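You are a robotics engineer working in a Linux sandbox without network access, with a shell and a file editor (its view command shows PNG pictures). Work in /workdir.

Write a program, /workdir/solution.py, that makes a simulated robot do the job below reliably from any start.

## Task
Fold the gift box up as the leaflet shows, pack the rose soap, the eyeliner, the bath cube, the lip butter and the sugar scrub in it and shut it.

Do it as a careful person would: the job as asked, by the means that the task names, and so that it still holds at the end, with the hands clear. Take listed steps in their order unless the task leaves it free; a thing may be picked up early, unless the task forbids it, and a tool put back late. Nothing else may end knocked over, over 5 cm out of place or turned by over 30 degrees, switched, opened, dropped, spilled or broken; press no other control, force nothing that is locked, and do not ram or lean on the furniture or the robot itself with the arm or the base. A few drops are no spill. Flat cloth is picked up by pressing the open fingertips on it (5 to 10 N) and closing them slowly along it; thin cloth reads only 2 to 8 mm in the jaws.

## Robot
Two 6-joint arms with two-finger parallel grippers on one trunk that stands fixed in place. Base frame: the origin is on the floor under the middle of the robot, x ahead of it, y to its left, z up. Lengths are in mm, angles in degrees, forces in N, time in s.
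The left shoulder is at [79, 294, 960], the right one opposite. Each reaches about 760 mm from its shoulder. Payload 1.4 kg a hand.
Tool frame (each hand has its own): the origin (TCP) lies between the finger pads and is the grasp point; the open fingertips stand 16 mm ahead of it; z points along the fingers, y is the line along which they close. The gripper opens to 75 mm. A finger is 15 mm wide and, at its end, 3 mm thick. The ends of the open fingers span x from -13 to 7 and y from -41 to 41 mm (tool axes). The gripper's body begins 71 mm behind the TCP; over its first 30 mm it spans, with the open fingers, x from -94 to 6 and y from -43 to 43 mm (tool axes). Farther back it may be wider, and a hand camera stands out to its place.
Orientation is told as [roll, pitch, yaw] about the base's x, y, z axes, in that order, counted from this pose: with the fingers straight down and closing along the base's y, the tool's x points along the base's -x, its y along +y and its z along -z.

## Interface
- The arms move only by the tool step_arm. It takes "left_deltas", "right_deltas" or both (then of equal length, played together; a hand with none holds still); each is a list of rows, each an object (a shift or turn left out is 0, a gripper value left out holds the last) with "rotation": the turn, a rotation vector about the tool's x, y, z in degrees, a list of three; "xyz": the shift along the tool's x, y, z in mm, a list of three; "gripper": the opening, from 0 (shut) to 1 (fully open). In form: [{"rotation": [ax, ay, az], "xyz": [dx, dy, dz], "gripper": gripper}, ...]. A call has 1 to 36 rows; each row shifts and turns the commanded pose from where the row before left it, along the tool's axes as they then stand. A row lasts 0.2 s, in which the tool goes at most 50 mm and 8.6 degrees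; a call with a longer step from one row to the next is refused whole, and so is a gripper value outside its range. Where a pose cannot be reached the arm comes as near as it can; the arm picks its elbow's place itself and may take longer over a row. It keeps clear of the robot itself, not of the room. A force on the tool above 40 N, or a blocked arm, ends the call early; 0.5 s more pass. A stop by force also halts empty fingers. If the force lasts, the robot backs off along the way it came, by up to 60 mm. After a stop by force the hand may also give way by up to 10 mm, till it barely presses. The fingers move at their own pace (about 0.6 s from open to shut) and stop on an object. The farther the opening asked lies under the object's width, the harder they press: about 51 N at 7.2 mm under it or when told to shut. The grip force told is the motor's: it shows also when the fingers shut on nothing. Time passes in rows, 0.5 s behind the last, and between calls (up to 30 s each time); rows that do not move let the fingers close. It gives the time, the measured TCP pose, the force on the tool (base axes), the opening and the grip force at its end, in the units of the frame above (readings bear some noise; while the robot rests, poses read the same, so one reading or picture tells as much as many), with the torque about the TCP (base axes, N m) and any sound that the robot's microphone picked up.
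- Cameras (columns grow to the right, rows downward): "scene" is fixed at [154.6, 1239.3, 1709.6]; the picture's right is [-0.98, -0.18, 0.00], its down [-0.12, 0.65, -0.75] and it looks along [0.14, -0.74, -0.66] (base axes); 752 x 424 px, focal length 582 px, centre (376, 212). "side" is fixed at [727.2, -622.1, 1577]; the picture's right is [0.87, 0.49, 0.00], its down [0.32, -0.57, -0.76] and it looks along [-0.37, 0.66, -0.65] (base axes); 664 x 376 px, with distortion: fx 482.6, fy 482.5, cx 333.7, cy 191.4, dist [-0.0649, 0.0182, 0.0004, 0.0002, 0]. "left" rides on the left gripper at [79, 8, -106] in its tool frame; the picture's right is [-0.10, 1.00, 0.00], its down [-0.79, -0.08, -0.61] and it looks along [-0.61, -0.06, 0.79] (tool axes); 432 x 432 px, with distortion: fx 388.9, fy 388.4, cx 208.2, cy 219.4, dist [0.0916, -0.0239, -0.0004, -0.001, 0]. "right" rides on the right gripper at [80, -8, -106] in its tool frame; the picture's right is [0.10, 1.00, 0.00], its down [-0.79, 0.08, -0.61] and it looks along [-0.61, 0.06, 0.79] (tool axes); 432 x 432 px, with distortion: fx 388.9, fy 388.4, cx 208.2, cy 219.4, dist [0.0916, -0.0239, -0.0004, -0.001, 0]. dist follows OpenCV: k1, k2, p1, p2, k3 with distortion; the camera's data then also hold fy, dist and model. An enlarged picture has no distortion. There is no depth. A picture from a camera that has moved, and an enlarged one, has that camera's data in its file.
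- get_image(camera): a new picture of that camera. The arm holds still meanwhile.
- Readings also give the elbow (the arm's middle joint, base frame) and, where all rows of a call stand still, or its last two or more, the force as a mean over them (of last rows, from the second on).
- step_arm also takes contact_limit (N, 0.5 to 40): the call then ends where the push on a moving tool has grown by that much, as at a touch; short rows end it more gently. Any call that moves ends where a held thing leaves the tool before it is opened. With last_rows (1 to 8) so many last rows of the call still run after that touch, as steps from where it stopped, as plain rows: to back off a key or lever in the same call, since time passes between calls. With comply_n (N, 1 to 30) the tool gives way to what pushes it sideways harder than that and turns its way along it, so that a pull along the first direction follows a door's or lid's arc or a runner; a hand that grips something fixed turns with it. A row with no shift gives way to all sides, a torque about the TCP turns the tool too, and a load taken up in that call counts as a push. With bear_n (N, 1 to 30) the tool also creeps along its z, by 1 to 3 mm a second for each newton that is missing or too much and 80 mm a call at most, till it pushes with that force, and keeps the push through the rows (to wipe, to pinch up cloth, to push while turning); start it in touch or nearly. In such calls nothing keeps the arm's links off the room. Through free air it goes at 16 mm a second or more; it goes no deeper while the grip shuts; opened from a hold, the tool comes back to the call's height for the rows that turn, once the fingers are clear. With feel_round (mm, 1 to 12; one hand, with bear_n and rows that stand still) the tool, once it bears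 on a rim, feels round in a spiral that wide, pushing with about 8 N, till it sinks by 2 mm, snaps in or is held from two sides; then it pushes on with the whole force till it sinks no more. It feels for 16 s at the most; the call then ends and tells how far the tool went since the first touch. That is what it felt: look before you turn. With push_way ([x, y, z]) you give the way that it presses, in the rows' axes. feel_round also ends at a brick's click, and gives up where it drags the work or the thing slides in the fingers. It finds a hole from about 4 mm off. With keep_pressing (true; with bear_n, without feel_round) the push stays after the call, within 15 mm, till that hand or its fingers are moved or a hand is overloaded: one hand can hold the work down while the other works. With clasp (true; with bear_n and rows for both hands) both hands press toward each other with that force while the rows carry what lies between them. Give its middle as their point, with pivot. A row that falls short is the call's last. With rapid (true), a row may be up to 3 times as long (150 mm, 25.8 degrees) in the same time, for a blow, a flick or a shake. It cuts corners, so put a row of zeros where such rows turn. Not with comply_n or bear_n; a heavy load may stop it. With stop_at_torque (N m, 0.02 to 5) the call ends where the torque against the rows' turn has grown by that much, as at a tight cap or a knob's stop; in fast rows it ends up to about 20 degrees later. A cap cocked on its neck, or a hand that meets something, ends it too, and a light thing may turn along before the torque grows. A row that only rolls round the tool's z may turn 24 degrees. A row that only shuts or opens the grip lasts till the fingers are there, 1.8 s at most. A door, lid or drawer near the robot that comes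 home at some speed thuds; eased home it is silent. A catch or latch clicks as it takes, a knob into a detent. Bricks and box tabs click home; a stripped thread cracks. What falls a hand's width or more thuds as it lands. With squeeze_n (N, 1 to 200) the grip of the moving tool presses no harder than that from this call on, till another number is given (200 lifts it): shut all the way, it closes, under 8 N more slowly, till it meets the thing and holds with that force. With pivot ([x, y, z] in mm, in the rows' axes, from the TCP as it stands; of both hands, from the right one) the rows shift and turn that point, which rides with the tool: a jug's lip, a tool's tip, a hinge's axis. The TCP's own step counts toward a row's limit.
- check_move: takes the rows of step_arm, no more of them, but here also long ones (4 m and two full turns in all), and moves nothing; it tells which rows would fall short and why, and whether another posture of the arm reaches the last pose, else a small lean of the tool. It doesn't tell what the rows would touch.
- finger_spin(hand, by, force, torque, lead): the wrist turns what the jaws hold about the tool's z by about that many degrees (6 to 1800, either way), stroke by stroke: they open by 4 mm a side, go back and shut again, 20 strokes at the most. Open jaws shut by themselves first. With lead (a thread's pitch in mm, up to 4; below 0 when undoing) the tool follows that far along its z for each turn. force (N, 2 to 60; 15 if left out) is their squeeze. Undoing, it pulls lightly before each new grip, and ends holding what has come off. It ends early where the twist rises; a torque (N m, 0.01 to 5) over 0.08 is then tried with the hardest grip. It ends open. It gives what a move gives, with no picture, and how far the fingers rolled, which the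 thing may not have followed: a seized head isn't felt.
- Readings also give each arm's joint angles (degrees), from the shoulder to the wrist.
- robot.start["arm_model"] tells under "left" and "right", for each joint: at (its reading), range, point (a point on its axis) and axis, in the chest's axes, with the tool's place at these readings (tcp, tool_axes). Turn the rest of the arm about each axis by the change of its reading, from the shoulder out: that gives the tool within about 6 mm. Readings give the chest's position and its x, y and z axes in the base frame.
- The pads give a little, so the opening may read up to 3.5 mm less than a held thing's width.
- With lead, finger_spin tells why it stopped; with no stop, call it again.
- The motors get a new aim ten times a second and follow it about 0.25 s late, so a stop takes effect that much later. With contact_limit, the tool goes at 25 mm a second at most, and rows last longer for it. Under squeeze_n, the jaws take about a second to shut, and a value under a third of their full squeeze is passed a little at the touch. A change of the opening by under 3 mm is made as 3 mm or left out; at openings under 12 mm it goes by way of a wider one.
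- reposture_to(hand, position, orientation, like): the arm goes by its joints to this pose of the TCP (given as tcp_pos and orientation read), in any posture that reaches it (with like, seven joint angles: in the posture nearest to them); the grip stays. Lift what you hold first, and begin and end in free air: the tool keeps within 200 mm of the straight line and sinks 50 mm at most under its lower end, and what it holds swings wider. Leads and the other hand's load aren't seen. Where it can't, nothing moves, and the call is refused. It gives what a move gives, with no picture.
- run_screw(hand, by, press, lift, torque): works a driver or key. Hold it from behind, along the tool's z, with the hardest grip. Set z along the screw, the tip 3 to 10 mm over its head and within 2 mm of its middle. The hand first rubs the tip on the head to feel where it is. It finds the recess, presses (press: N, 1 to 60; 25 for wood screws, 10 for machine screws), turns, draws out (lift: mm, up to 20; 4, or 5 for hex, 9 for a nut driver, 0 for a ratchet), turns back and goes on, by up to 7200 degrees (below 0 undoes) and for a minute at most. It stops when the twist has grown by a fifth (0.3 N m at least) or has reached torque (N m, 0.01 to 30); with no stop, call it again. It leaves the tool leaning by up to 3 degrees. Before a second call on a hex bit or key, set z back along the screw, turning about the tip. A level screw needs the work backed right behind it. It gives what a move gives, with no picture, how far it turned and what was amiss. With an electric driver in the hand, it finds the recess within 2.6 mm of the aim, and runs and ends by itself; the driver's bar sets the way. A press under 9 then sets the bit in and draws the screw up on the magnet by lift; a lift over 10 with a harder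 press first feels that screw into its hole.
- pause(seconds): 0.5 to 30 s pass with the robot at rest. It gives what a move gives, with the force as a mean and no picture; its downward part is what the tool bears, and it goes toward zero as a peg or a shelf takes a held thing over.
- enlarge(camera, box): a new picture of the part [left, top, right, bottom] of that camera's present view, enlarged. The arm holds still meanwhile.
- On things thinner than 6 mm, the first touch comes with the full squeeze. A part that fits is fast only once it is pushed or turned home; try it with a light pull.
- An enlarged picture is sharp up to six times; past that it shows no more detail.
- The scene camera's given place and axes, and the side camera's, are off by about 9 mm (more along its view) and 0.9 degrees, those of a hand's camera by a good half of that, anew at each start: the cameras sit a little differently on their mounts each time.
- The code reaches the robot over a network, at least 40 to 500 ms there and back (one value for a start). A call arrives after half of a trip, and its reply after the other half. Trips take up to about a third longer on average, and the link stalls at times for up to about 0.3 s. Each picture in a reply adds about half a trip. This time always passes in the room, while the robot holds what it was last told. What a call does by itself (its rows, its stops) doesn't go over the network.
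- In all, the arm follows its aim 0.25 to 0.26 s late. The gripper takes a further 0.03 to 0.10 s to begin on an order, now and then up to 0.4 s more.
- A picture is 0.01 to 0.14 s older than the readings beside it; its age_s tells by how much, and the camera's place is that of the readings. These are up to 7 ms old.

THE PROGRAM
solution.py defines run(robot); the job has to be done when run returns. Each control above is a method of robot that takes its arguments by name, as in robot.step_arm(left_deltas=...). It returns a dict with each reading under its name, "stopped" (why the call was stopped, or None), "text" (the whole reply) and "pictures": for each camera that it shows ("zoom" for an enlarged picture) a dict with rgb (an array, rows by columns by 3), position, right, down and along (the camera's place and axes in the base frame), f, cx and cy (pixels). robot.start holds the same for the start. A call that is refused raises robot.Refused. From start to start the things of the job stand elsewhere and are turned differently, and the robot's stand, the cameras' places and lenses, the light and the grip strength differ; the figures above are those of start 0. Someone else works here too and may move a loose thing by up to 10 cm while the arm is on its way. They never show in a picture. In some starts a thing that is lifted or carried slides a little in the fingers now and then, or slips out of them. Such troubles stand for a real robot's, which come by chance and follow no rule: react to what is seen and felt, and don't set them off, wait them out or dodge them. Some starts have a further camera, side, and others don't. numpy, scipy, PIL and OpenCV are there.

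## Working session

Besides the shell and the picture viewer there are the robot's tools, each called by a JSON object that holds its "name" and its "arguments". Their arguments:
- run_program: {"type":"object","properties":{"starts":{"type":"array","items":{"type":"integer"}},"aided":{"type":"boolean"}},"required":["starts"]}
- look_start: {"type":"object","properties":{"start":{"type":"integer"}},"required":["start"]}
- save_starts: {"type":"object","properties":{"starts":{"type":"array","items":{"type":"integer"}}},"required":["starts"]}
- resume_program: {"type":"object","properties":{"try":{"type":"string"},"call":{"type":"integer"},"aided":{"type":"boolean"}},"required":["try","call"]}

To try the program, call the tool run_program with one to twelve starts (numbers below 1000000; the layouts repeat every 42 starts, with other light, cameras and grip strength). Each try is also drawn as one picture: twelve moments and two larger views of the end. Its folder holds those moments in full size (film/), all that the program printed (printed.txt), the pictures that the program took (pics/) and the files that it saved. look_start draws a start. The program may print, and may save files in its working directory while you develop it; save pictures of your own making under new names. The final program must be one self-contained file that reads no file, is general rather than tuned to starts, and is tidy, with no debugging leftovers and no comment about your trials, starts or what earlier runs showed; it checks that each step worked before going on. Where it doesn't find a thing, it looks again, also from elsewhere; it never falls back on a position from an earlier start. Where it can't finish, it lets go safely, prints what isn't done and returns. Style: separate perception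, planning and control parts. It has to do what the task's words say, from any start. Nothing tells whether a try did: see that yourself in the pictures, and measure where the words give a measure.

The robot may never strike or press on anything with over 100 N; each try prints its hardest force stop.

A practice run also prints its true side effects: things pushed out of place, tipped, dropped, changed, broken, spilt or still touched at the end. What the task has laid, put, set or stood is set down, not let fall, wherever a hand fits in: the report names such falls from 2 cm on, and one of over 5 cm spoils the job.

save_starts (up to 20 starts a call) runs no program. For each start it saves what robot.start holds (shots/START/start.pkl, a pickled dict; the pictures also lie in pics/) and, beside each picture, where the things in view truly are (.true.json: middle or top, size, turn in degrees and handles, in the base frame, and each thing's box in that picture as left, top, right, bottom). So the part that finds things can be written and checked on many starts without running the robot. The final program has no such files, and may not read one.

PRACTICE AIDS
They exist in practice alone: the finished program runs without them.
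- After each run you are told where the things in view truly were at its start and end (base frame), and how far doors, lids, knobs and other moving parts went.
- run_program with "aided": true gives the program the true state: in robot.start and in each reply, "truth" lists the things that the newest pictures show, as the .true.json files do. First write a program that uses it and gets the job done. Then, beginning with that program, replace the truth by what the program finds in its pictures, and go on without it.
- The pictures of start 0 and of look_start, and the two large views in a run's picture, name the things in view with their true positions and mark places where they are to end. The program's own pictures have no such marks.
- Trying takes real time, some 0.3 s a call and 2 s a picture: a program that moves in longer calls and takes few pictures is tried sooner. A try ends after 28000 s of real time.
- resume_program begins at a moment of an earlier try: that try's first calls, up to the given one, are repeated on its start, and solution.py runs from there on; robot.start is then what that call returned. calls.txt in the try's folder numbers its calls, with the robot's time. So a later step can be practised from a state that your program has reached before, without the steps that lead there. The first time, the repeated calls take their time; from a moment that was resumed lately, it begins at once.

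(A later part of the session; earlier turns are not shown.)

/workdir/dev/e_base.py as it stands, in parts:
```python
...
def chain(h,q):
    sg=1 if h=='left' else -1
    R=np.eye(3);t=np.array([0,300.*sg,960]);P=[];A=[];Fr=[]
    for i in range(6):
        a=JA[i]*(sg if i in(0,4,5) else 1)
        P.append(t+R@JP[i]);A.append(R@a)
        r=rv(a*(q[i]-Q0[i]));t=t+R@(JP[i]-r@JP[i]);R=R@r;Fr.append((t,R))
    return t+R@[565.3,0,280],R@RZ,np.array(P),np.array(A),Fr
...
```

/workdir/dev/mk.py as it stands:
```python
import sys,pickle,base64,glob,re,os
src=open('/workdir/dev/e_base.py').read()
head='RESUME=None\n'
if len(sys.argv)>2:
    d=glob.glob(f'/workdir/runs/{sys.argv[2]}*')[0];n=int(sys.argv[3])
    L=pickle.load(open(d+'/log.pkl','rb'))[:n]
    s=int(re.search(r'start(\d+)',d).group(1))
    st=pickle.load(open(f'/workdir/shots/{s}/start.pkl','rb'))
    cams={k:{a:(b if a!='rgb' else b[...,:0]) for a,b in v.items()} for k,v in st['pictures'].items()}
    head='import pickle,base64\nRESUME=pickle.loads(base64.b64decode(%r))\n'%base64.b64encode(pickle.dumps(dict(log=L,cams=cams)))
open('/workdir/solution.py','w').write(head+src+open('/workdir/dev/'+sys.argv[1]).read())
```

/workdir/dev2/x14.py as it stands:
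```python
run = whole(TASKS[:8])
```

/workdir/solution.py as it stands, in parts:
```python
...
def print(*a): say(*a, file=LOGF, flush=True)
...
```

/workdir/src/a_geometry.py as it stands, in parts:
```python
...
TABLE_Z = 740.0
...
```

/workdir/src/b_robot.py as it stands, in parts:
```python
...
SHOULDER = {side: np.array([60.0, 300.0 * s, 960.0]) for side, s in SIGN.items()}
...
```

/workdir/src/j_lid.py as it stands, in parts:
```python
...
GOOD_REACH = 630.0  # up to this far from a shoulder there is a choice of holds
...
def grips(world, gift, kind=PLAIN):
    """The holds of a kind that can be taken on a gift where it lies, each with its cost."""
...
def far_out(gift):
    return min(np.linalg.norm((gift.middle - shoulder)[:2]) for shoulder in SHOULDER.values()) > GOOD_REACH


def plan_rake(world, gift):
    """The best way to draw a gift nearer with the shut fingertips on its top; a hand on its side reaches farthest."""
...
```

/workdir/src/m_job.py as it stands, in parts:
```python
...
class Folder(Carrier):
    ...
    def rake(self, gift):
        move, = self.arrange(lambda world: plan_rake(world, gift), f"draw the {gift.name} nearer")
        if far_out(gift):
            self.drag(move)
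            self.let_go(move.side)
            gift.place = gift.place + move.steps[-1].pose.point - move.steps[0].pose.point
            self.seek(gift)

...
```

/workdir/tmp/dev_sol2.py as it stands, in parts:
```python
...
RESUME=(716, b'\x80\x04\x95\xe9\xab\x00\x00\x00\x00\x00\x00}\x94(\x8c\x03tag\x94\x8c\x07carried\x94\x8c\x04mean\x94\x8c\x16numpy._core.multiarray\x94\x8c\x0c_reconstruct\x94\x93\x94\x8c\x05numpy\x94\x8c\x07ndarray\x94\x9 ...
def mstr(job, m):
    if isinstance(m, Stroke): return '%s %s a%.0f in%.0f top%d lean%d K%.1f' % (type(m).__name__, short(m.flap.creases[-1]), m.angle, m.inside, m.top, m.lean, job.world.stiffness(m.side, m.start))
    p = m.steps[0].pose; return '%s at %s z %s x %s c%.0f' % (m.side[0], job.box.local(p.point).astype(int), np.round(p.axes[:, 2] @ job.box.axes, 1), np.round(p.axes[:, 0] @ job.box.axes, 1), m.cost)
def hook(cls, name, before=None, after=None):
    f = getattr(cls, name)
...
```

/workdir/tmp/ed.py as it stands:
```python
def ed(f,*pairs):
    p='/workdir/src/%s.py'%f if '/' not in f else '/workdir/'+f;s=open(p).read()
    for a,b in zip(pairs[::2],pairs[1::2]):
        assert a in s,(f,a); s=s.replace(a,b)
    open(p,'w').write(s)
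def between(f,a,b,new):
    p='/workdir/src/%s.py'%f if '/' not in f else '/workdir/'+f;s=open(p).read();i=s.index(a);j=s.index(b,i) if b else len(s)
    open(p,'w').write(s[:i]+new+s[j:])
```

```bash
cd /workdir; ls src; grep -n "def lay_in" -A48 src/*.py | cut -d- -f3- | head -90; grep -n "def pack" -A45 src/m_job.py; grep -n "def far_out" -A50 src/j_lid.py
```

```text
a_geometry.py
b_robot.py
c_box.py
d_views.py
e_belief.py
f_things.py
g_paths.py
h_folds.py
i_pairs.py
j_lid.py
k_hands.py
m_job.py
src/m_job.py:298:    def lay_in(self):
        """Lay each gift that can be brought there on its bed, where it is clear of the lid's flaps."""
        carries = dict.fromkeys(self.gifts, 0)
        while errand := next_to_pack(self.world, [gift for gift, count in carries.items()
                                                  if count < 6 and not bedded(self.box, gift, 9 + 3 * count)]):
            carries[errand[0]] += 1
            self.carry(*errand)


# ======================================================================================
# Control: the box
# ======================================================================================

class Folder(Carrier):
    """Folds the box, packs it and shuts it."""

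    def arrange(self, planner, work):
        """Move the box, and the gifts in its way, till a planner finds good moves for some work; gives these."""
        fixed = []
        for attempt in range(6):
            world = self.world
            place, plan = best_place(world, planner, fixed)
            if place is None or attempt > 1 + len(fixed):
                crowded = planner(world)
                if crowded.moves and (attempt > 1 or crowded.cost < plan.cost + 8):
                    return crowded.moves
            spheres = world.swept(moves_of(plan, work))
            staying = self.clear([self.box] if place is None else slide(self.box, place), spheres)
            if set(staying) - set(fixed):
                fixed = [gift for gift in self.gifts if gift in fixed + staying]
            elif place is not None:
                self.slide(*moves_of(plan_slide(self.world, place), "slide the box"))
        raise Trouble(f"the hands find no room to {work}")

    def drag(self, move):
        """Bear on something with the fingertips, and draw it along."""
        side, first = move.side, move.steps[0]
        self.approach(move)
        rise = UP * self.hands.touch(side, first.pressing(NO_FORCE))
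        steps = [first.pressing(first.force * UP)] * 2 + move.steps
        self.work({side: [step.shifted(rise) for step in steps]}, squeeze_n=15)

    def slide(self, move):
        side, steps, before = move.side, move.steps, self.box
        if steps[0].force.any():
            self.drag(move)
        else:
            self.begin(move)
            self.work({side: [replace(steps[0], opening=0)] * 2 + steps[1:]}, squeeze_n=15)
524:    def pack(self):
525-        """Lay the gifts in.
526-
527-        One that is left is drawn nearer if it lies far out. Where that isn't enough, the box is slid out of the
528-        hand's way, and then to a better place.
529-        """
530-        self.lay_in()
531-        for gift in self.gifts:
532-            for _ in range(3):
533-                if gift.level == TABLE_Z and far_out(gift):
534-                    self.rake(gift)
535-                    self.lay_in()
536-            for planner in (lambda world: plan_reach(world, gift), plan_pack):
537-                if gift.level == TABLE_Z:
538-                    self.arrange(planner, f"pack the {gift.name}")
539-                    self.lay_in()
540-            if gift.level == TABLE_Z:
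541-                raise Trouble(f"the {gift.name} can't be laid in the box")
542-
543-    def shut(self):
544-        """Push the lid over and down while the other hand holds the box and guides the tuck in; see that it stays."""
545-        for attempt in itertools.count():
546-            if swing(self.box) > 176:
547-                return
548-            if attempt == 3:
549-                raise Trouble("the lid doesn't stay shut")
550-            guide, push = self.arrange(plan_shut, "shut the lid")
551-            self.begin(guide)
552-            self.begin(push)
553-            self.belief.expect({"back": (55, 20), "lid": (40, 30), "tuck": (self.box["tuck"], 20)})
554-            for i in range(0, len(push.steps), 5):
555-                self.work({move.side: move.steps[i:i + 5] for move in (guide, push)})
556-            self.hands.wait(4)
557-            self.belief.expect({name: (90, 2) for name in ("back", "lid", "tuck") + WINGS})
558-            self.release()
559-            self.withdraw()
560-            self.hands.wait(30)
561-            self.inspect()
562-
563-
564-# ======================================================================================
565-# Control: the job
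566-# ======================================================================================
567-
568-def run(robot):
569-    folder = Folder(robot)
256:def far_out(gift):
257-    return min(np.linalg.norm((gift.middle - shoulder)[:2]) for shoulder in SHOULDER.values()) > GOOD_REACH
258-
259-
260-def plan_rake(world, gift):
261-    """The best way to draw a gift nearer with the shut fingertips on its top; a hand on its side reaches farthest."""
262-    top, moves = gift.top(gift.place), []
263-    for side, share, slant, flip, length in itertools.product(SIGN, (0, 0.3, 0.6),
264-                                                              (44, 51, 57, 62), (1, -1), (110, 60)):
265-        inward = unit(flat(SHOULDER[side] - gift.middle))
266-        spot = top[-1] + share * (top[np.argmax(top @ inward)] - top[-1])
267-        first = fingertip_at(spot, hand_axes(-inward, slant, 0, flip), -UP)
268-        steps = [first.shifted(inward * gone).pressing(5 * (0.4 * inward - UP)) for gone in range(0, length, 8)]
269-        moves.append(Move(side, first.shifted(UP * HOVER), steps, (), 30 * share + 0.3 * slant + 1000 / length))
270-    return min((plan_one(world.without(gift).alone(side), [move for move in moves if move.side == side])
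271-                for side in SIGN), key=lambda plan: plan.cost)
272-
273-
274-def carry_way(world, grip, place, level):
275-    """Steps that take a gift low over the table, and over the wall of the box where they must, to a place; or None."""
276-    gift, box, radius = grip.gift, world.box, grip.gift.radius
277-    start, goal = np.r_[grip.place, gift.level], np.r_[place, level]
278-    middle = (start + goal)[:2] / 2
279-    for via in (middle, box.at(0, -160)[:2], middle - [80, 0], middle - [160, 60]):
280-        legs = np.linalg.norm([via - start[:2], goal[:2] - via], axis=1)
281-        count = int(max(legs.sum() / 18, abs(goal[2] - start[2]) / 7)) + 3
282-        way = np.linspace(start, goal, count)
283-        for axis, corners in enumerate(zip(start, via, goal)):
284-            way[:, axis] = np.interp(np.linspace(0, legs.sum(), count), (0, legs[0], legs.sum()), corners)
285-        centres = np.c_[way[:, :2], np.full(count, TABLE_Z + LOW_CARRY + 10)]
286-        way[:, 3] = TABLE_Z + np.interp(box.distances(centres).min(0) - radius, (30, 75), (HIGH_CARRY, LOW_CARRY))
287-        centres[:, 2] = way[:, 3] + radius
288-        leaflet = beyond_leaflet(centres - UP * radius, world.leaflet)
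289-        if min(leaflet.min() - 15, box.distances(centres).min() - 4) < radius:
290-            continue
291-        way = np.r_[np.linspace(start, way[0], 4)[1:-1], way, np.linspace(way[-1], goal, 5)[1:]]
292-        steps = [grip.step(point[:3], point[3], grip.width) for point in way]
293-        if world.room(grip.side, steps[::-2], ("base",)) > 0:
294-            return [replace(step, opening=0) for step in steps]
295-    return None
296-
297-
298-def best_carry(world, holds, goals, level):
299-    """The best of some holds and its way with the gift to one of some places (x, y, yaw, cost); or None."""
300-    options = []
301-    for cost, grip in holds:
302-        free = world.without(grip.gift).alone(grip.side)
303-        for *place, extra in goals:
304-            for turned in wrap(place[2] - grip.place[2]) + np.array([0, -360, 360]):
305-                if abs(turned) < 200:
306-                    goal = np.r_[place[:2], grip.place[2] + turned]
```

```bash
cd /workdir; grep -n "def rake" -B32 -A30 src/*.py | cut -c1-170; grep -n "^def grips" -A50 src/*.py | cut -c1-170
```

```text
src/m_job.py-484-            if attempt == 5:
src/m_job.py-485-                raise Trouble("the back wall doesn't stay up")
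src/m_job.py-486-            if swing(box) < 14:
src/m_job.py-487-                hold, lift = self.arrange(plan_lift, "lift the lid")
src/m_job.py-488-                self.bend(hold, lift, {"back": (20, 8), "lid": (4, 8), "tuck": (box["tuck"] - 3, 4)})
src/m_job.py-489-            else:
src/m_job.py-490-                hold, push = self.arrange(plan_back, "push the back wall up")
src/m_job.py-491-                self.bend(hold, push, {"back": (42, 8), "lid": (box["lid"] + 4, 10)})
src/m_job.py-492-
src/m_job.py-493-    def bend(self, hold, move, outcome):
src/m_job.py-494-        self.hold(hold)
src/m_job.py-495-        self.begin(move)
src/m_job.py-496-        self.belief.expect(outcome)
src/m_job.py-497-        self.work({move.side: move.steps[:move.peak]}, squeeze_n=15)
src/m_job.py-498-        self.hands.wait(4)
src/m_job.py-499-        self.work({move.side: move.steps[move.peak:]})
src/m_job.py-500-        self.let_go(move.side, move.hover.opening, -60 * move.steps[-1].pose.axes[:, 2])
src/m_job.py-501-        self.let_go(hold.side)
src/m_job.py-502-        self.inspect()
src/m_job.py-503-
src/m_job.py-504-    def seat_front(self):
src/m_job.py-505-        """Press the front wall home once more: by way of the ears and sides, the rising back wall levers it up."""
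src/m_job.py-506-        presses = [press for side in SIGN for press in ridge_presses(self.box, side, (0, 40, -40))]
src/m_job.py-507-        for press in plan_one(self.world, presses).moves:
src/m_job.py-508-            self.approach(press)
src/m_job.py-509-            ridge = press.steps[0].shifted(UP * self.hands.touch(press.side, press.steps[0]))
src/m_job.py-510-            pressed = ridge.pressing(-34 * UP)
src/m_job.py-511-            self.hands.follow({press.side: ridge.line(pressed, 8) + [pressed] * 6})
src/m_job.py-512-            self.let_go(press.side)
src/m_job.py-513-            self.belief.expect()
src/m_job.py-514-            self.inspect()
src/m_job.py-515-
src/m_job.py:516:    def rake(self, gift):
src/m_job.py-517-        move, = self.arrange(lambda world: plan_rake(world, gift), f"draw the {gift.name} nearer")
src/m_job.py-518-        if far_out(gift):
src/m_job.py-519-            self.drag(move)
src/m_job.py-520-            self.let_go(move.side)
src/m_job.py-521-            gift.place = gift.place + move.steps[-1].pose.point - move.steps[0].pose.point
src/m_job.py-522-            self.seek(gift)
src/m_job.py-523-
src/m_job.py-524-    def pack(self):
src/m_job.py-525-        """Lay the gifts in.
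src/m_job.py-526-
src/m_job.py-527-        One that is left is drawn nearer if it lies far out. Where that isn't enough, the box is slid out of the
src/m_job.py-528-        hand's way, and then to a better place.
src/m_job.py-529-        """
src/m_job.py-530-        self.lay_in()
src/m_job.py-531-        for gift in self.gifts:
src/m_job.py-532-            for _ in range(3):
src/m_job.py-533-                if gift.level == TABLE_Z and far_out(gift):
src/m_job.py-534-                    self.rake(gift)
src/m_job.py-535-                    self.lay_in()
src/m_job.py-536-            for planner in (lambda world: plan_reach(world, gift), plan_pack):
src/m_job.py-537-                if gift.level == TABLE_Z:
src/m_job.py-538-                    self.arrange(planner, f"pack the {gift.name}")
src/m_job.py-539-                    self.lay_in()
src/m_job.py-540-            if gift.level == TABLE_Z:
src/m_job.py-541-                raise Trouble(f"the {gift.name} can't be laid in the box")
src/m_job.py-542-
src/m_job.py-543-    def shut(self):
src/m_job.py-544-        """Push the lid over and down while the other hand holds the box and guides the tuck in; see that it stays."""
src/m_job.py-545-        for attempt in itertools.count():
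src/m_job.py-546-            if swing(self.box) > 176:
src/j_lid.py:230:def grips(world, gift, kind=PLAIN):
src/j_lid.py-231-    """The holds of a kind that can be taken on a gift where it lies, each with its cost."""
src/j_lid.py-232-    found = []
src/j_lid.py-233-    bearings = range(0, 360, 30) if gift.round else (90, 270, 0, 180) if gift.size[0] < 62 else (90, 270)
src/j_lid.py-234-    for side, *choice in itertools.product(SIGN, bearings, *kind):
src/j_lid.py-235-        grip = Grip(side, gift, *choice)
src/j_lid.py-236-        if abs(grip.skew) > (10 if gift.round else 72 - grip.width):
src/j_lid.py-237-            continue
src/j_lid.py-238-        step = grip.around(9)
src/j_lid.py-239-        room = world.without(gift).alone(side).room(side, [step, step.shifted(UP * 35), grip.lookout], ("base",))
src/j_lid.py-240-        if room > 0:
src/j_lid.py-241-            cost = 0.5 * (abs(grip.lean) + grip.width + grip.offset - min(room, 10))
src/j_lid.py-242-            cost += abs(grip.skew) + 2 * abs(grip.tilt) + 0.03 * world.effort(side, world.posture(side, step))
src/j_lid.py-243-            found.append((cost, grip))
src/j_lid.py-244-    return sorted(found, key=lambda pair: pair[0])
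src/j_lid.py-245-
src/j_lid.py-246-
src/j_lid.py-247-def plan_reach(world, gift):
src/j_lid.py-248-    """A hand's move to a gift; it costs the more, the fewer holds there are to choose from."""
src/j_lid.py-249-    holds = [grip for kind in KINDS for _, grip in grips(world, gift, kind)]
src/j_lid.py-250-    if not holds:
src/j_lid.py-251-        return Plan()
src/j_lid.py-252-    cost, grip = 20 + 200 / len(holds), holds[0]
src/j_lid.py-253-    return Plan(cost, (Move(grip.side, grip.lookout, [grip.around(9)], (), cost),))
src/j_lid.py-254-
src/j_lid.py-255-
src/j_lid.py-256-def far_out(gift):
src/j_lid.py-257-    return min(np.linalg.norm((gift.middle - shoulder)[:2]) for shoulder in SHOULDER.values()) > GOOD_REACH
src/j_lid.py-258-
src/j_lid.py-259-
src/j_lid.py-260-def plan_rake(world, gift):
src/j_lid.py-261-    """The best way to draw a gift nearer with the shut fingertips on its top; a hand on its side reaches farthest."""
src/j_lid.py-262-    top, moves = gift.top(gift.place), []
src/j_lid.py-263-    for side, share, slant, flip, length in itertools.product(SIGN, (0, 0.3, 0.6),
src/j_lid.py-264-                                                              (44, 51, 57, 62), (1, -1), (110, 60)):
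src/j_lid.py-265-        inward = unit(flat(SHOULDER[side] - gift.middle))
src/j_lid.py-266-        spot = top[-1] + share * (top[np.argmax(top @ inward)] - top[-1])
src/j_lid.py-267-        first = fingertip_at(spot, hand_axes(-inward, slant, 0, flip), -UP)
src/j_lid.py-268-        steps = [first.shifted(inward * gone).pressing(5 * (0.4 * inward - UP)) for gone in range(0, length, 8)]
src/j_lid.py-269-        moves.append(Move(side, first.shifted(UP * HOVER), steps, (), 30 * share + 0.3 * slant + 1000 / length))
src/j_lid.py-270-    return min((plan_one(world.without(gift).alone(side), [move for move in moves if move.side == side])
src/j_lid.py-271-                for side in SIGN), key=lambda plan: plan.cost)
src/j_lid.py-272-
src/j_lid.py-273-
src/j_lid.py-274-def carry_way(world, grip, place, level):
src/j_lid.py-275-    """Steps that take a gift low over the table, and over the wall of the box where they must, to a place; or None."""
src/j_lid.py-276-    gift, box, radius = grip.gift, world.box, grip.gift.radius
src/j_lid.py-277-    start, goal = np.r_[grip.place, gift.level], np.r_[place, level]
src/j_lid.py-278-    middle = (start + goal)[:2] / 2
src/j_lid.py-279-    for via in (middle, box.at(0, -160)[:2], middle - [80, 0], middle - [160, 60]):
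src/j_lid.py-280-        legs = np.linalg.norm([via - start[:2], goal[:2] - via], axis=1)
```

```bash
cd /workdir; grep -n "def next_to_pack" -A32 src/j_lid.py | cut -c1-170; sed -n 205,304p src/m_job.py; sed -n 566,600p src/m_job.py; grep -n "^PLAIN\|^AWKWARD\|^REMOTE\|^KINDS" src/*.py
```

```text
499:def next_to_pack(world, gifts):
500-    """Which gift to carry next, where, and at what level: to its bed, or to where it can be gripped for that."""
501-    outside = [gift for gift in gifts if gift.level == TABLE_Z]
502-    errands = itertools.chain(((gift, beds(world.box, gift), FLOOR_Z) for gift in gifts),
503-                              ((gift, places, TABLE_Z) for gift in outside for places in halts(world, gift)))
504-    rounds = zip(([PLAIN], [AWKWARD, REMOTE]), itertools.tee(errands))
505-    return next((errand for kinds, listed in rounds for errand in listed if plan_carry(world, *errand, kinds)), None)
        for last in (gift.place, None):
            score, place, _ = self.sight(gift, self.hands.picture("scene"))
            if score > FAINT_SIGHT:
                yield place, NEAR_LOOK
            if last is not None:
                yield last, NEAR_LOOK
            self.withdraw()
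        while unseen:
            yield unseen.pop(0), FAR_LOOK

    def seek(self, gift):
        """Find a gift with a hand's camera. What shows off the point looked at gets a second look, from elsewhere."""
        unseen = search_points(self.box.at(0, -300) if gift.place is None else gift.middle, self.random)
        for point, first in self.hints(gift, unseen):
            for distances in (first, NEAR_LOOK):
                view = self.look_down(flat(point, TABLE_Z + 22), distances)
                if view is None:
                    break
                camera, (score, place, level) = self.belief.camera(view), self.sight(gift, view)
                unseen[:] = [spot for spot in unseen if not view.usable(camera, camera.project(spot + PATCH)).all()]
                if score < FAINT_SIGHT:
                    break
                if score > PLAIN_SIGHT and np.linalg.norm((place - point)[:2]) < 30:
                    return gift.found(place, level)
                point = place
        raise Trouble(f"the {gift.name} can't be found")

    def find_gifts(self):
        """Find the gifts that aren't packed; the black one last, as the others may be taken for it."""
        for gift in sorted(self.gifts, key=lambda gift: gift.hues is None):
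            if gift.level == TABLE_Z:
                self.seek(gift)
        self.table = self.table or Table(self.box, self.leaflet, self.gifts)

    def recover(self):
        """See how things stand after a step has gone wrong."""
        self.withdraw()
        if self.table:
            self.belief.expect(shift=25)
            self.inspect()
            with contextlib.suppress(Trouble):
                self.find_gifts()

    def reach_for(self, gift, goals, level):
        """Bring a hand over a gift, following it if it has been moved; gives the plan to carry it from there."""
        for attempt in range(6):
            plan = plan_carry(self.world, gift, goals, level)
            if plan is None:
                raise Trouble(f"the hands find no way to carry the {gift.name}")
            grip, before = plan[0], gift.place
            self.make_way(grip.side, plan[2])
            self.go(grip.side, grip.lookout)
            seen = self.spot(gift, self.hands.picture(grip.side))
            if not seen:
                self.seek(gift)
            unmoved = np.abs(gift.place - before).max() < 10 + 6 * attempt
            if unmoved and (plan := best_carry(self.world, [(0, grip)], goals, level)):
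                if not seen:
                    self.make_way(grip.side, plan[2])
                    self.go(grip.side, grip.lookout)
                return plan
        raise Trouble(f"the {gift.name} doesn't stay in its place")

    def carry(self, gift, goals, level):
        """Take a gift to one of some places, or back if the way is barred; set it down, and see where it lies."""
        grip, place, steps = self.reach_for(gift, goals, level)
        side, hands, around = grip.side, self.hands, grip.around(9)
        shut, least = replace(around, opening=0), grip.width - 8
        self.busy.append(side)
        hands.move(side, around.shifted(UP * 24))
        hands.settle(side, around.shifted(UP * 24))
        gift.set_down = False
        if hands.move(side, around, 8) and hands.follow({side: [shut] * 2}, squeeze_n=14) and hands.width(side) > least:
            if not hands.follow({side: steps[:-1]}) and hands.width(side) > least:
                steps, place, level = steps[hands.progress::-1] + [shut], grip.place, gift.level
                hands.follow({side: steps[:-1]})
            if hands.width(side) > least:
                hands.touch(side, steps[-1])
                gift.place, gift.level, gift.set_down = place, level, True
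        self.let_go(side, 9)
        above = gift.set_down and hands.move(side, replace(grip, skew=0).lookout)
        if not (above and self.spot(gift, hands.picture(side))):
            self.seek(gift)

    def clear(self, boxes, spheres):
        """Set the gifts aside that lie in the way of some work; gives those that have to stay."""
        for _ in range(2 * len(self.gifts)):
            errand = next_aside(self.world, in_the_way(self.gifts, boxes, spheres), boxes, spheres)
            if not errand:
                break
            self.carry(*errand)
        return in_the_way(self.gifts, boxes, spheres)

    def lay_in(self):
        """Lay each gift that can be brought there on its bed, where it is clear of the lid's flaps."""
        carries = dict.fromkeys(self.gifts, 0)
        while errand := next_to_pack(self.world, [gift for gift, count in carries.items()
                                                  if count < 6 and not bedded(self.box, gift, 9 + 3 * count)]):
            carries[errand[0]] += 1
            self.carry(*errand)
# ======================================================================================

def run(robot):
    folder = Folder(robot)
    tasks = [("find the box", folder.find_box),
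             ("find the gifts", folder.find_gifts),
             ("fold the sides up", folder.fold_sides),
             ("fold the ears in", folder.fold_ears),
             ("roll the front wall", folder.roll_front),
             ("fold the lid's flaps", folder.fold_lid_flaps),
             ("fold the back wall up", folder.raise_back),
             ("press the front wall home", folder.seat_front),
             ("pack the gifts", folder.pack),
             ("shut the lid", folder.shut),
             ("draw the hands back", folder.withdraw)]
    for done, (_, task) in enumerate(tasks):
        for attempt in range(4):
            try:
                if attempt:
                    folder.recover()
                task()
                break
            except (Trouble, robot.Refused) as trouble:
                reason = trouble
                folder.release()
        else:
            print(f"Not done: {', '.join(name for name, _ in tasks[done:])}. Reason: {reason}.")
            return
    print("The box is folded, packed and shut.")
src/j_lid.py:180:PLAIN = (0, 15, -15, 30, -30, 42, -45), (0,), (0,), (False,)
src/j_lid.py:181:AWKWARD = range(-45, 46, 9), (0, 10, -10, 20, -20, 32, -32), (0, 14, -14), (False,)
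src/j_lid.py:182:REMOTE = (36, 42, 46, -36, -42, -46), *AWKWARD[1:3], (True,)
src/j_lid.py:183:KINDS = PLAIN, AWKWARD, REMOTE
```

```bash
cd /workdir; grep -n "set_down" src/f_things.py src/e_belief.py src/d_views.py; cat > tmp/e99.py <<'EOF'
exec(open('/workdir/tmp/ed.py').read())
ed('j_lid', '''def carry_way(world, grip, place, level):''', '''def wants_raking(world, gift):
    """Whether a gift lies too far out for a plain hold, and had better be drawn nearer first."""
    if gift.rakes > 1 or not far_out(gift) or grips(world, gift):
        return False
    return bool(plan_rake(world, gift).moves)


def carry_way(world, grip, place, level):''')
ed('j_lid', '''    return min(np.linalg.norm((gift.middle - shoulder)[:2]) for shoulder in SHOULDER.values()) > GOOD_REACH
''', '''    reach = min(np.linalg.norm((gift.middle - shoulder)[:2]) for shoulder in SHOULDER.values())
    return gift.level == TABLE_Z and reach > GOOD_REACH
''')
ed('j_lid', '''    outside = [gift for gift in gifts if gift.level == TABLE_Z]
    errands = itertools.chain(((gift, beds''', '''    gifts = [gift for gift in gifts if not wants_raking(world, gift)]
    outside = [gift for gift in gifts if gift.level == TABLE_Z]
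    errands = itertools.chain(((gift, beds''')
ed('m_job', '''                if gift.level == TABLE_Z and far_out(gift):''', '''                if far_out(gift):''')
ed('m_job', '''    def rake(self, gift):
''', '''    def rake(self, gift):
        """Draw a gift nearer over the table, and see where it has got to."""
        gift.rakes += 1
''')
EOF
python3 tmp/e99.py; grep -n "class Gift" -A22 src/f_things.py
```

```text
(no output)
```

```bash
cd /workdir; grep -n "set_down" src/*.py; grep -n "^class Gift" -A22 src/*.py; grep -n "rakes\|wants_raking" src/*.py
```

```text
src/c_box.py:188:    set_down: bool = False
src/j_lid.py:347:    return gift.set_down and np.linalg.norm(box.local(gift.middle)[:2] - spot) < tolerance
src/m_job.py:276:        gift.set_down = False
src/m_job.py:283:                gift.place, gift.level, gift.set_down = place, level, True
src/m_job.py:285:        above = gift.set_down and hands.move(side, replace(grip, skew=0).lookout)
src/c_box.py:180:class Gift:
src/c_box.py-181-    """A gift: its size and range of hues (none for black), and once it is found its place (x, y, yaw) and level."""
src/c_box.py-182-    name: str
src/c_box.py-183-    size: tuple
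src/c_box.py-184-    round: bool
src/c_box.py-185-    hues: tuple
src/c_box.py-186-    place: np.ndarray = None
src/c_box.py-187-    level: float = TABLE_Z
src/c_box.py-188-    set_down: bool = False
src/c_box.py-189-
src/c_box.py-190-    @property
src/c_box.py-191-    def radius(self):
src/c_box.py-192-        return self.size[0] / 2 if self.round else np.hypot(*self.size[:2]) / 2
src/c_box.py-193-
src/c_box.py-194-    @property
src/c_box.py-195-    def period(self):
src/c_box.py-196-        return 90 if self.size[0] == self.size[1] else 180
src/c_box.py-197-
src/c_box.py-198-    @property
src/c_box.py-199-    def middle(self):
src/c_box.py-200-        return flat(self.place, self.level + self.size[2] / 2)
src/c_box.py-201-
src/c_box.py-202-    def found(self, place, level):
src/j_lid.py:275:def wants_raking(world, gift):
src/j_lid.py:277:    if gift.rakes > 1 or not far_out(gift) or grips(world, gift):
src/j_lid.py:509:    gifts = [gift for gift in gifts if not wants_raking(world, gift)]
src/m_job.py:518:        gift.rakes += 1
```

```bash
cd /workdir; cat > tmp/e100.py <<'EOF'
exec(open('/workdir/tmp/ed.py').read())
ed('c_box', '''    set_down: bool = False
''', '''    set_down: bool = False
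    rakes: int = 0
''')
EOF
python3 tmp/e100.py; python3 tmp/wrapl.py; python3 dev2/mk.py x14.py 063_start632 716; cp solution.py tmp/dev_sol2.py; python3 dev2/mk.py; grep -c "RESUME\|pickle\|truth" solution.py; nproc; for s in 506 540; do (SOL=/workdir/tmp/dev_sol2.py timeout 100 python3 tmp/fake.py $s q > tmp/out$s.txt 2>&1 &) ; done; for i in $(seq 50); do sleep 2; pgrep -f tmp/fake.py >/dev/null || break; done; for s in 506 540; do tail -3 tmp/out$s.txt; grep -v "^  " tmp/log$s.txt | tail -22 | cut -c1-160; done
```

```text
0
2
PLAN 716 0s r at [246 -57  19] z [ 0.7  0.2 -0.7] x [-0.3  1.  -0. ] c22
CARRY 730 eyeliner right 90 30 [ 602 -127  -15] [ 560 -210  -15]
CARRY 745 eyeliner right 90 15 [ 560 -210  -15] [455 -88   0]
MARK pack 758 t1385 wall2 cpu2 453,-35,1 
PLAN 758 1s r at [  0 -80  35] z [-0.   0.7 -0.8] x [-1.  0.  0.] c0 | l at [  0 256  72] z [ 0.  -0.7 -0.7] x [-1.  0. -0.] c9
SEEN n0 455,-40,0 bac=90 fro=90 inn=85 lbe=86 lfe=88 ls=91 lw=90 lid=90 rbe=85 rfe=88 rs=90 rw=90 top=95 tuc=90
MARK shut 782 t1427 wall3 cpu4 453,-35,1 
The box is folded, packed and shut.
END t1429 453,-35,1 
PLAN 716 0s r at [246 -57  19] z [ 0.7  0.2 -0.7] x [-0.3  1.  -0. ] c22
CARRY 730 eyeliner right 90 30 [ 602 -127  -15] [ 560 -210  -15]
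CARRY 745 eyeliner right 90 15 [ 560 -210  -15] [455 -88   0]
MARK pack 758 t1385 wall2 cpu2 453,-35,1 
PLAN 758 1s r at [  0 -80  35] z [-0.   0.7 -0.8] x [-1.  0.  0.] c0 | l at [  0 256  72] z [ 0.  -0.7 -0.7] x [-1.  0. -0.] c9
SEEN n0 455,-40,0 bac=90 fro=90 inn=85 lbe=86 lfe=88 ls=91 lw=90 lid=90 rbe=85 rfe=88 rs=90 rw=90 top=95 tuc=90
MARK shut 782 t1427 wall4 cpu4 453,-35,1 
The box is folded, packed and shut.
END t1429 453,-35,1 
```

```bash
cd /workdir; python3 - <<'EOF'
import glob,os,re
rows=[]
for d in glob.glob('**/0[67][0-9]_start*',recursive=False)+glob.glob('*/0[67][0-9]_start*'):
    m=re.search(r'(\d+)_start(\d+)$',d)
    if not m or m.group(1) not in('069','071','065','064') or not os.path.isdir(d): continue
    n=len(open(d+'/calls.txt').read().splitlines()); p=len(glob.glob(d+'/pics/*.png'))
    rows.append((n,p,int(m.group(2))%42,m.group(1),m.group(2)))
print(sorted(set(rows))[:22])
EOF
grep -c "RESUME\|pickle\|truth" solution.py; python3 -m pyflakes solution.py 2>&1 | head; python3 -c "import solution"; cp solution.py tmp/solution_run073.py; cp -r src tmp/src_run073
```

```text
[(606, 180, 8, '065', '722'), (608, 141, 6, '065', '720'), (627, 139, 28, '064', '700'), (674, 147, 29, '064', '701'), (676, 152, 20, '069', '734'), (677, 147, 17, '069', '731'), (679, 155, 32, '064', '704'), (682, 150, 40, '065', '712'), (683, 149, 4, '065', '718'), (694, 152, 21, '069', '735'), (695, 165, 41, '065', '713'), (696, 150, 22, '071', '736'), (696, 153, 27, '071', '741'), (706, 151, 11, '069', '725'), (727, 151, 12, '069', '726'), (735, 154, 25, '071', '739'), (735, 167, 35, '064', '707'), (740, 170, 31, '064', '703'), (747, 159, 13, '069', '727'), (752, 159, 3, '065', '717'), (754, 167, 19, '069', '733'), (754, 177, 7, '065', '721')]
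0
python3.13: No module named pyflakes
```

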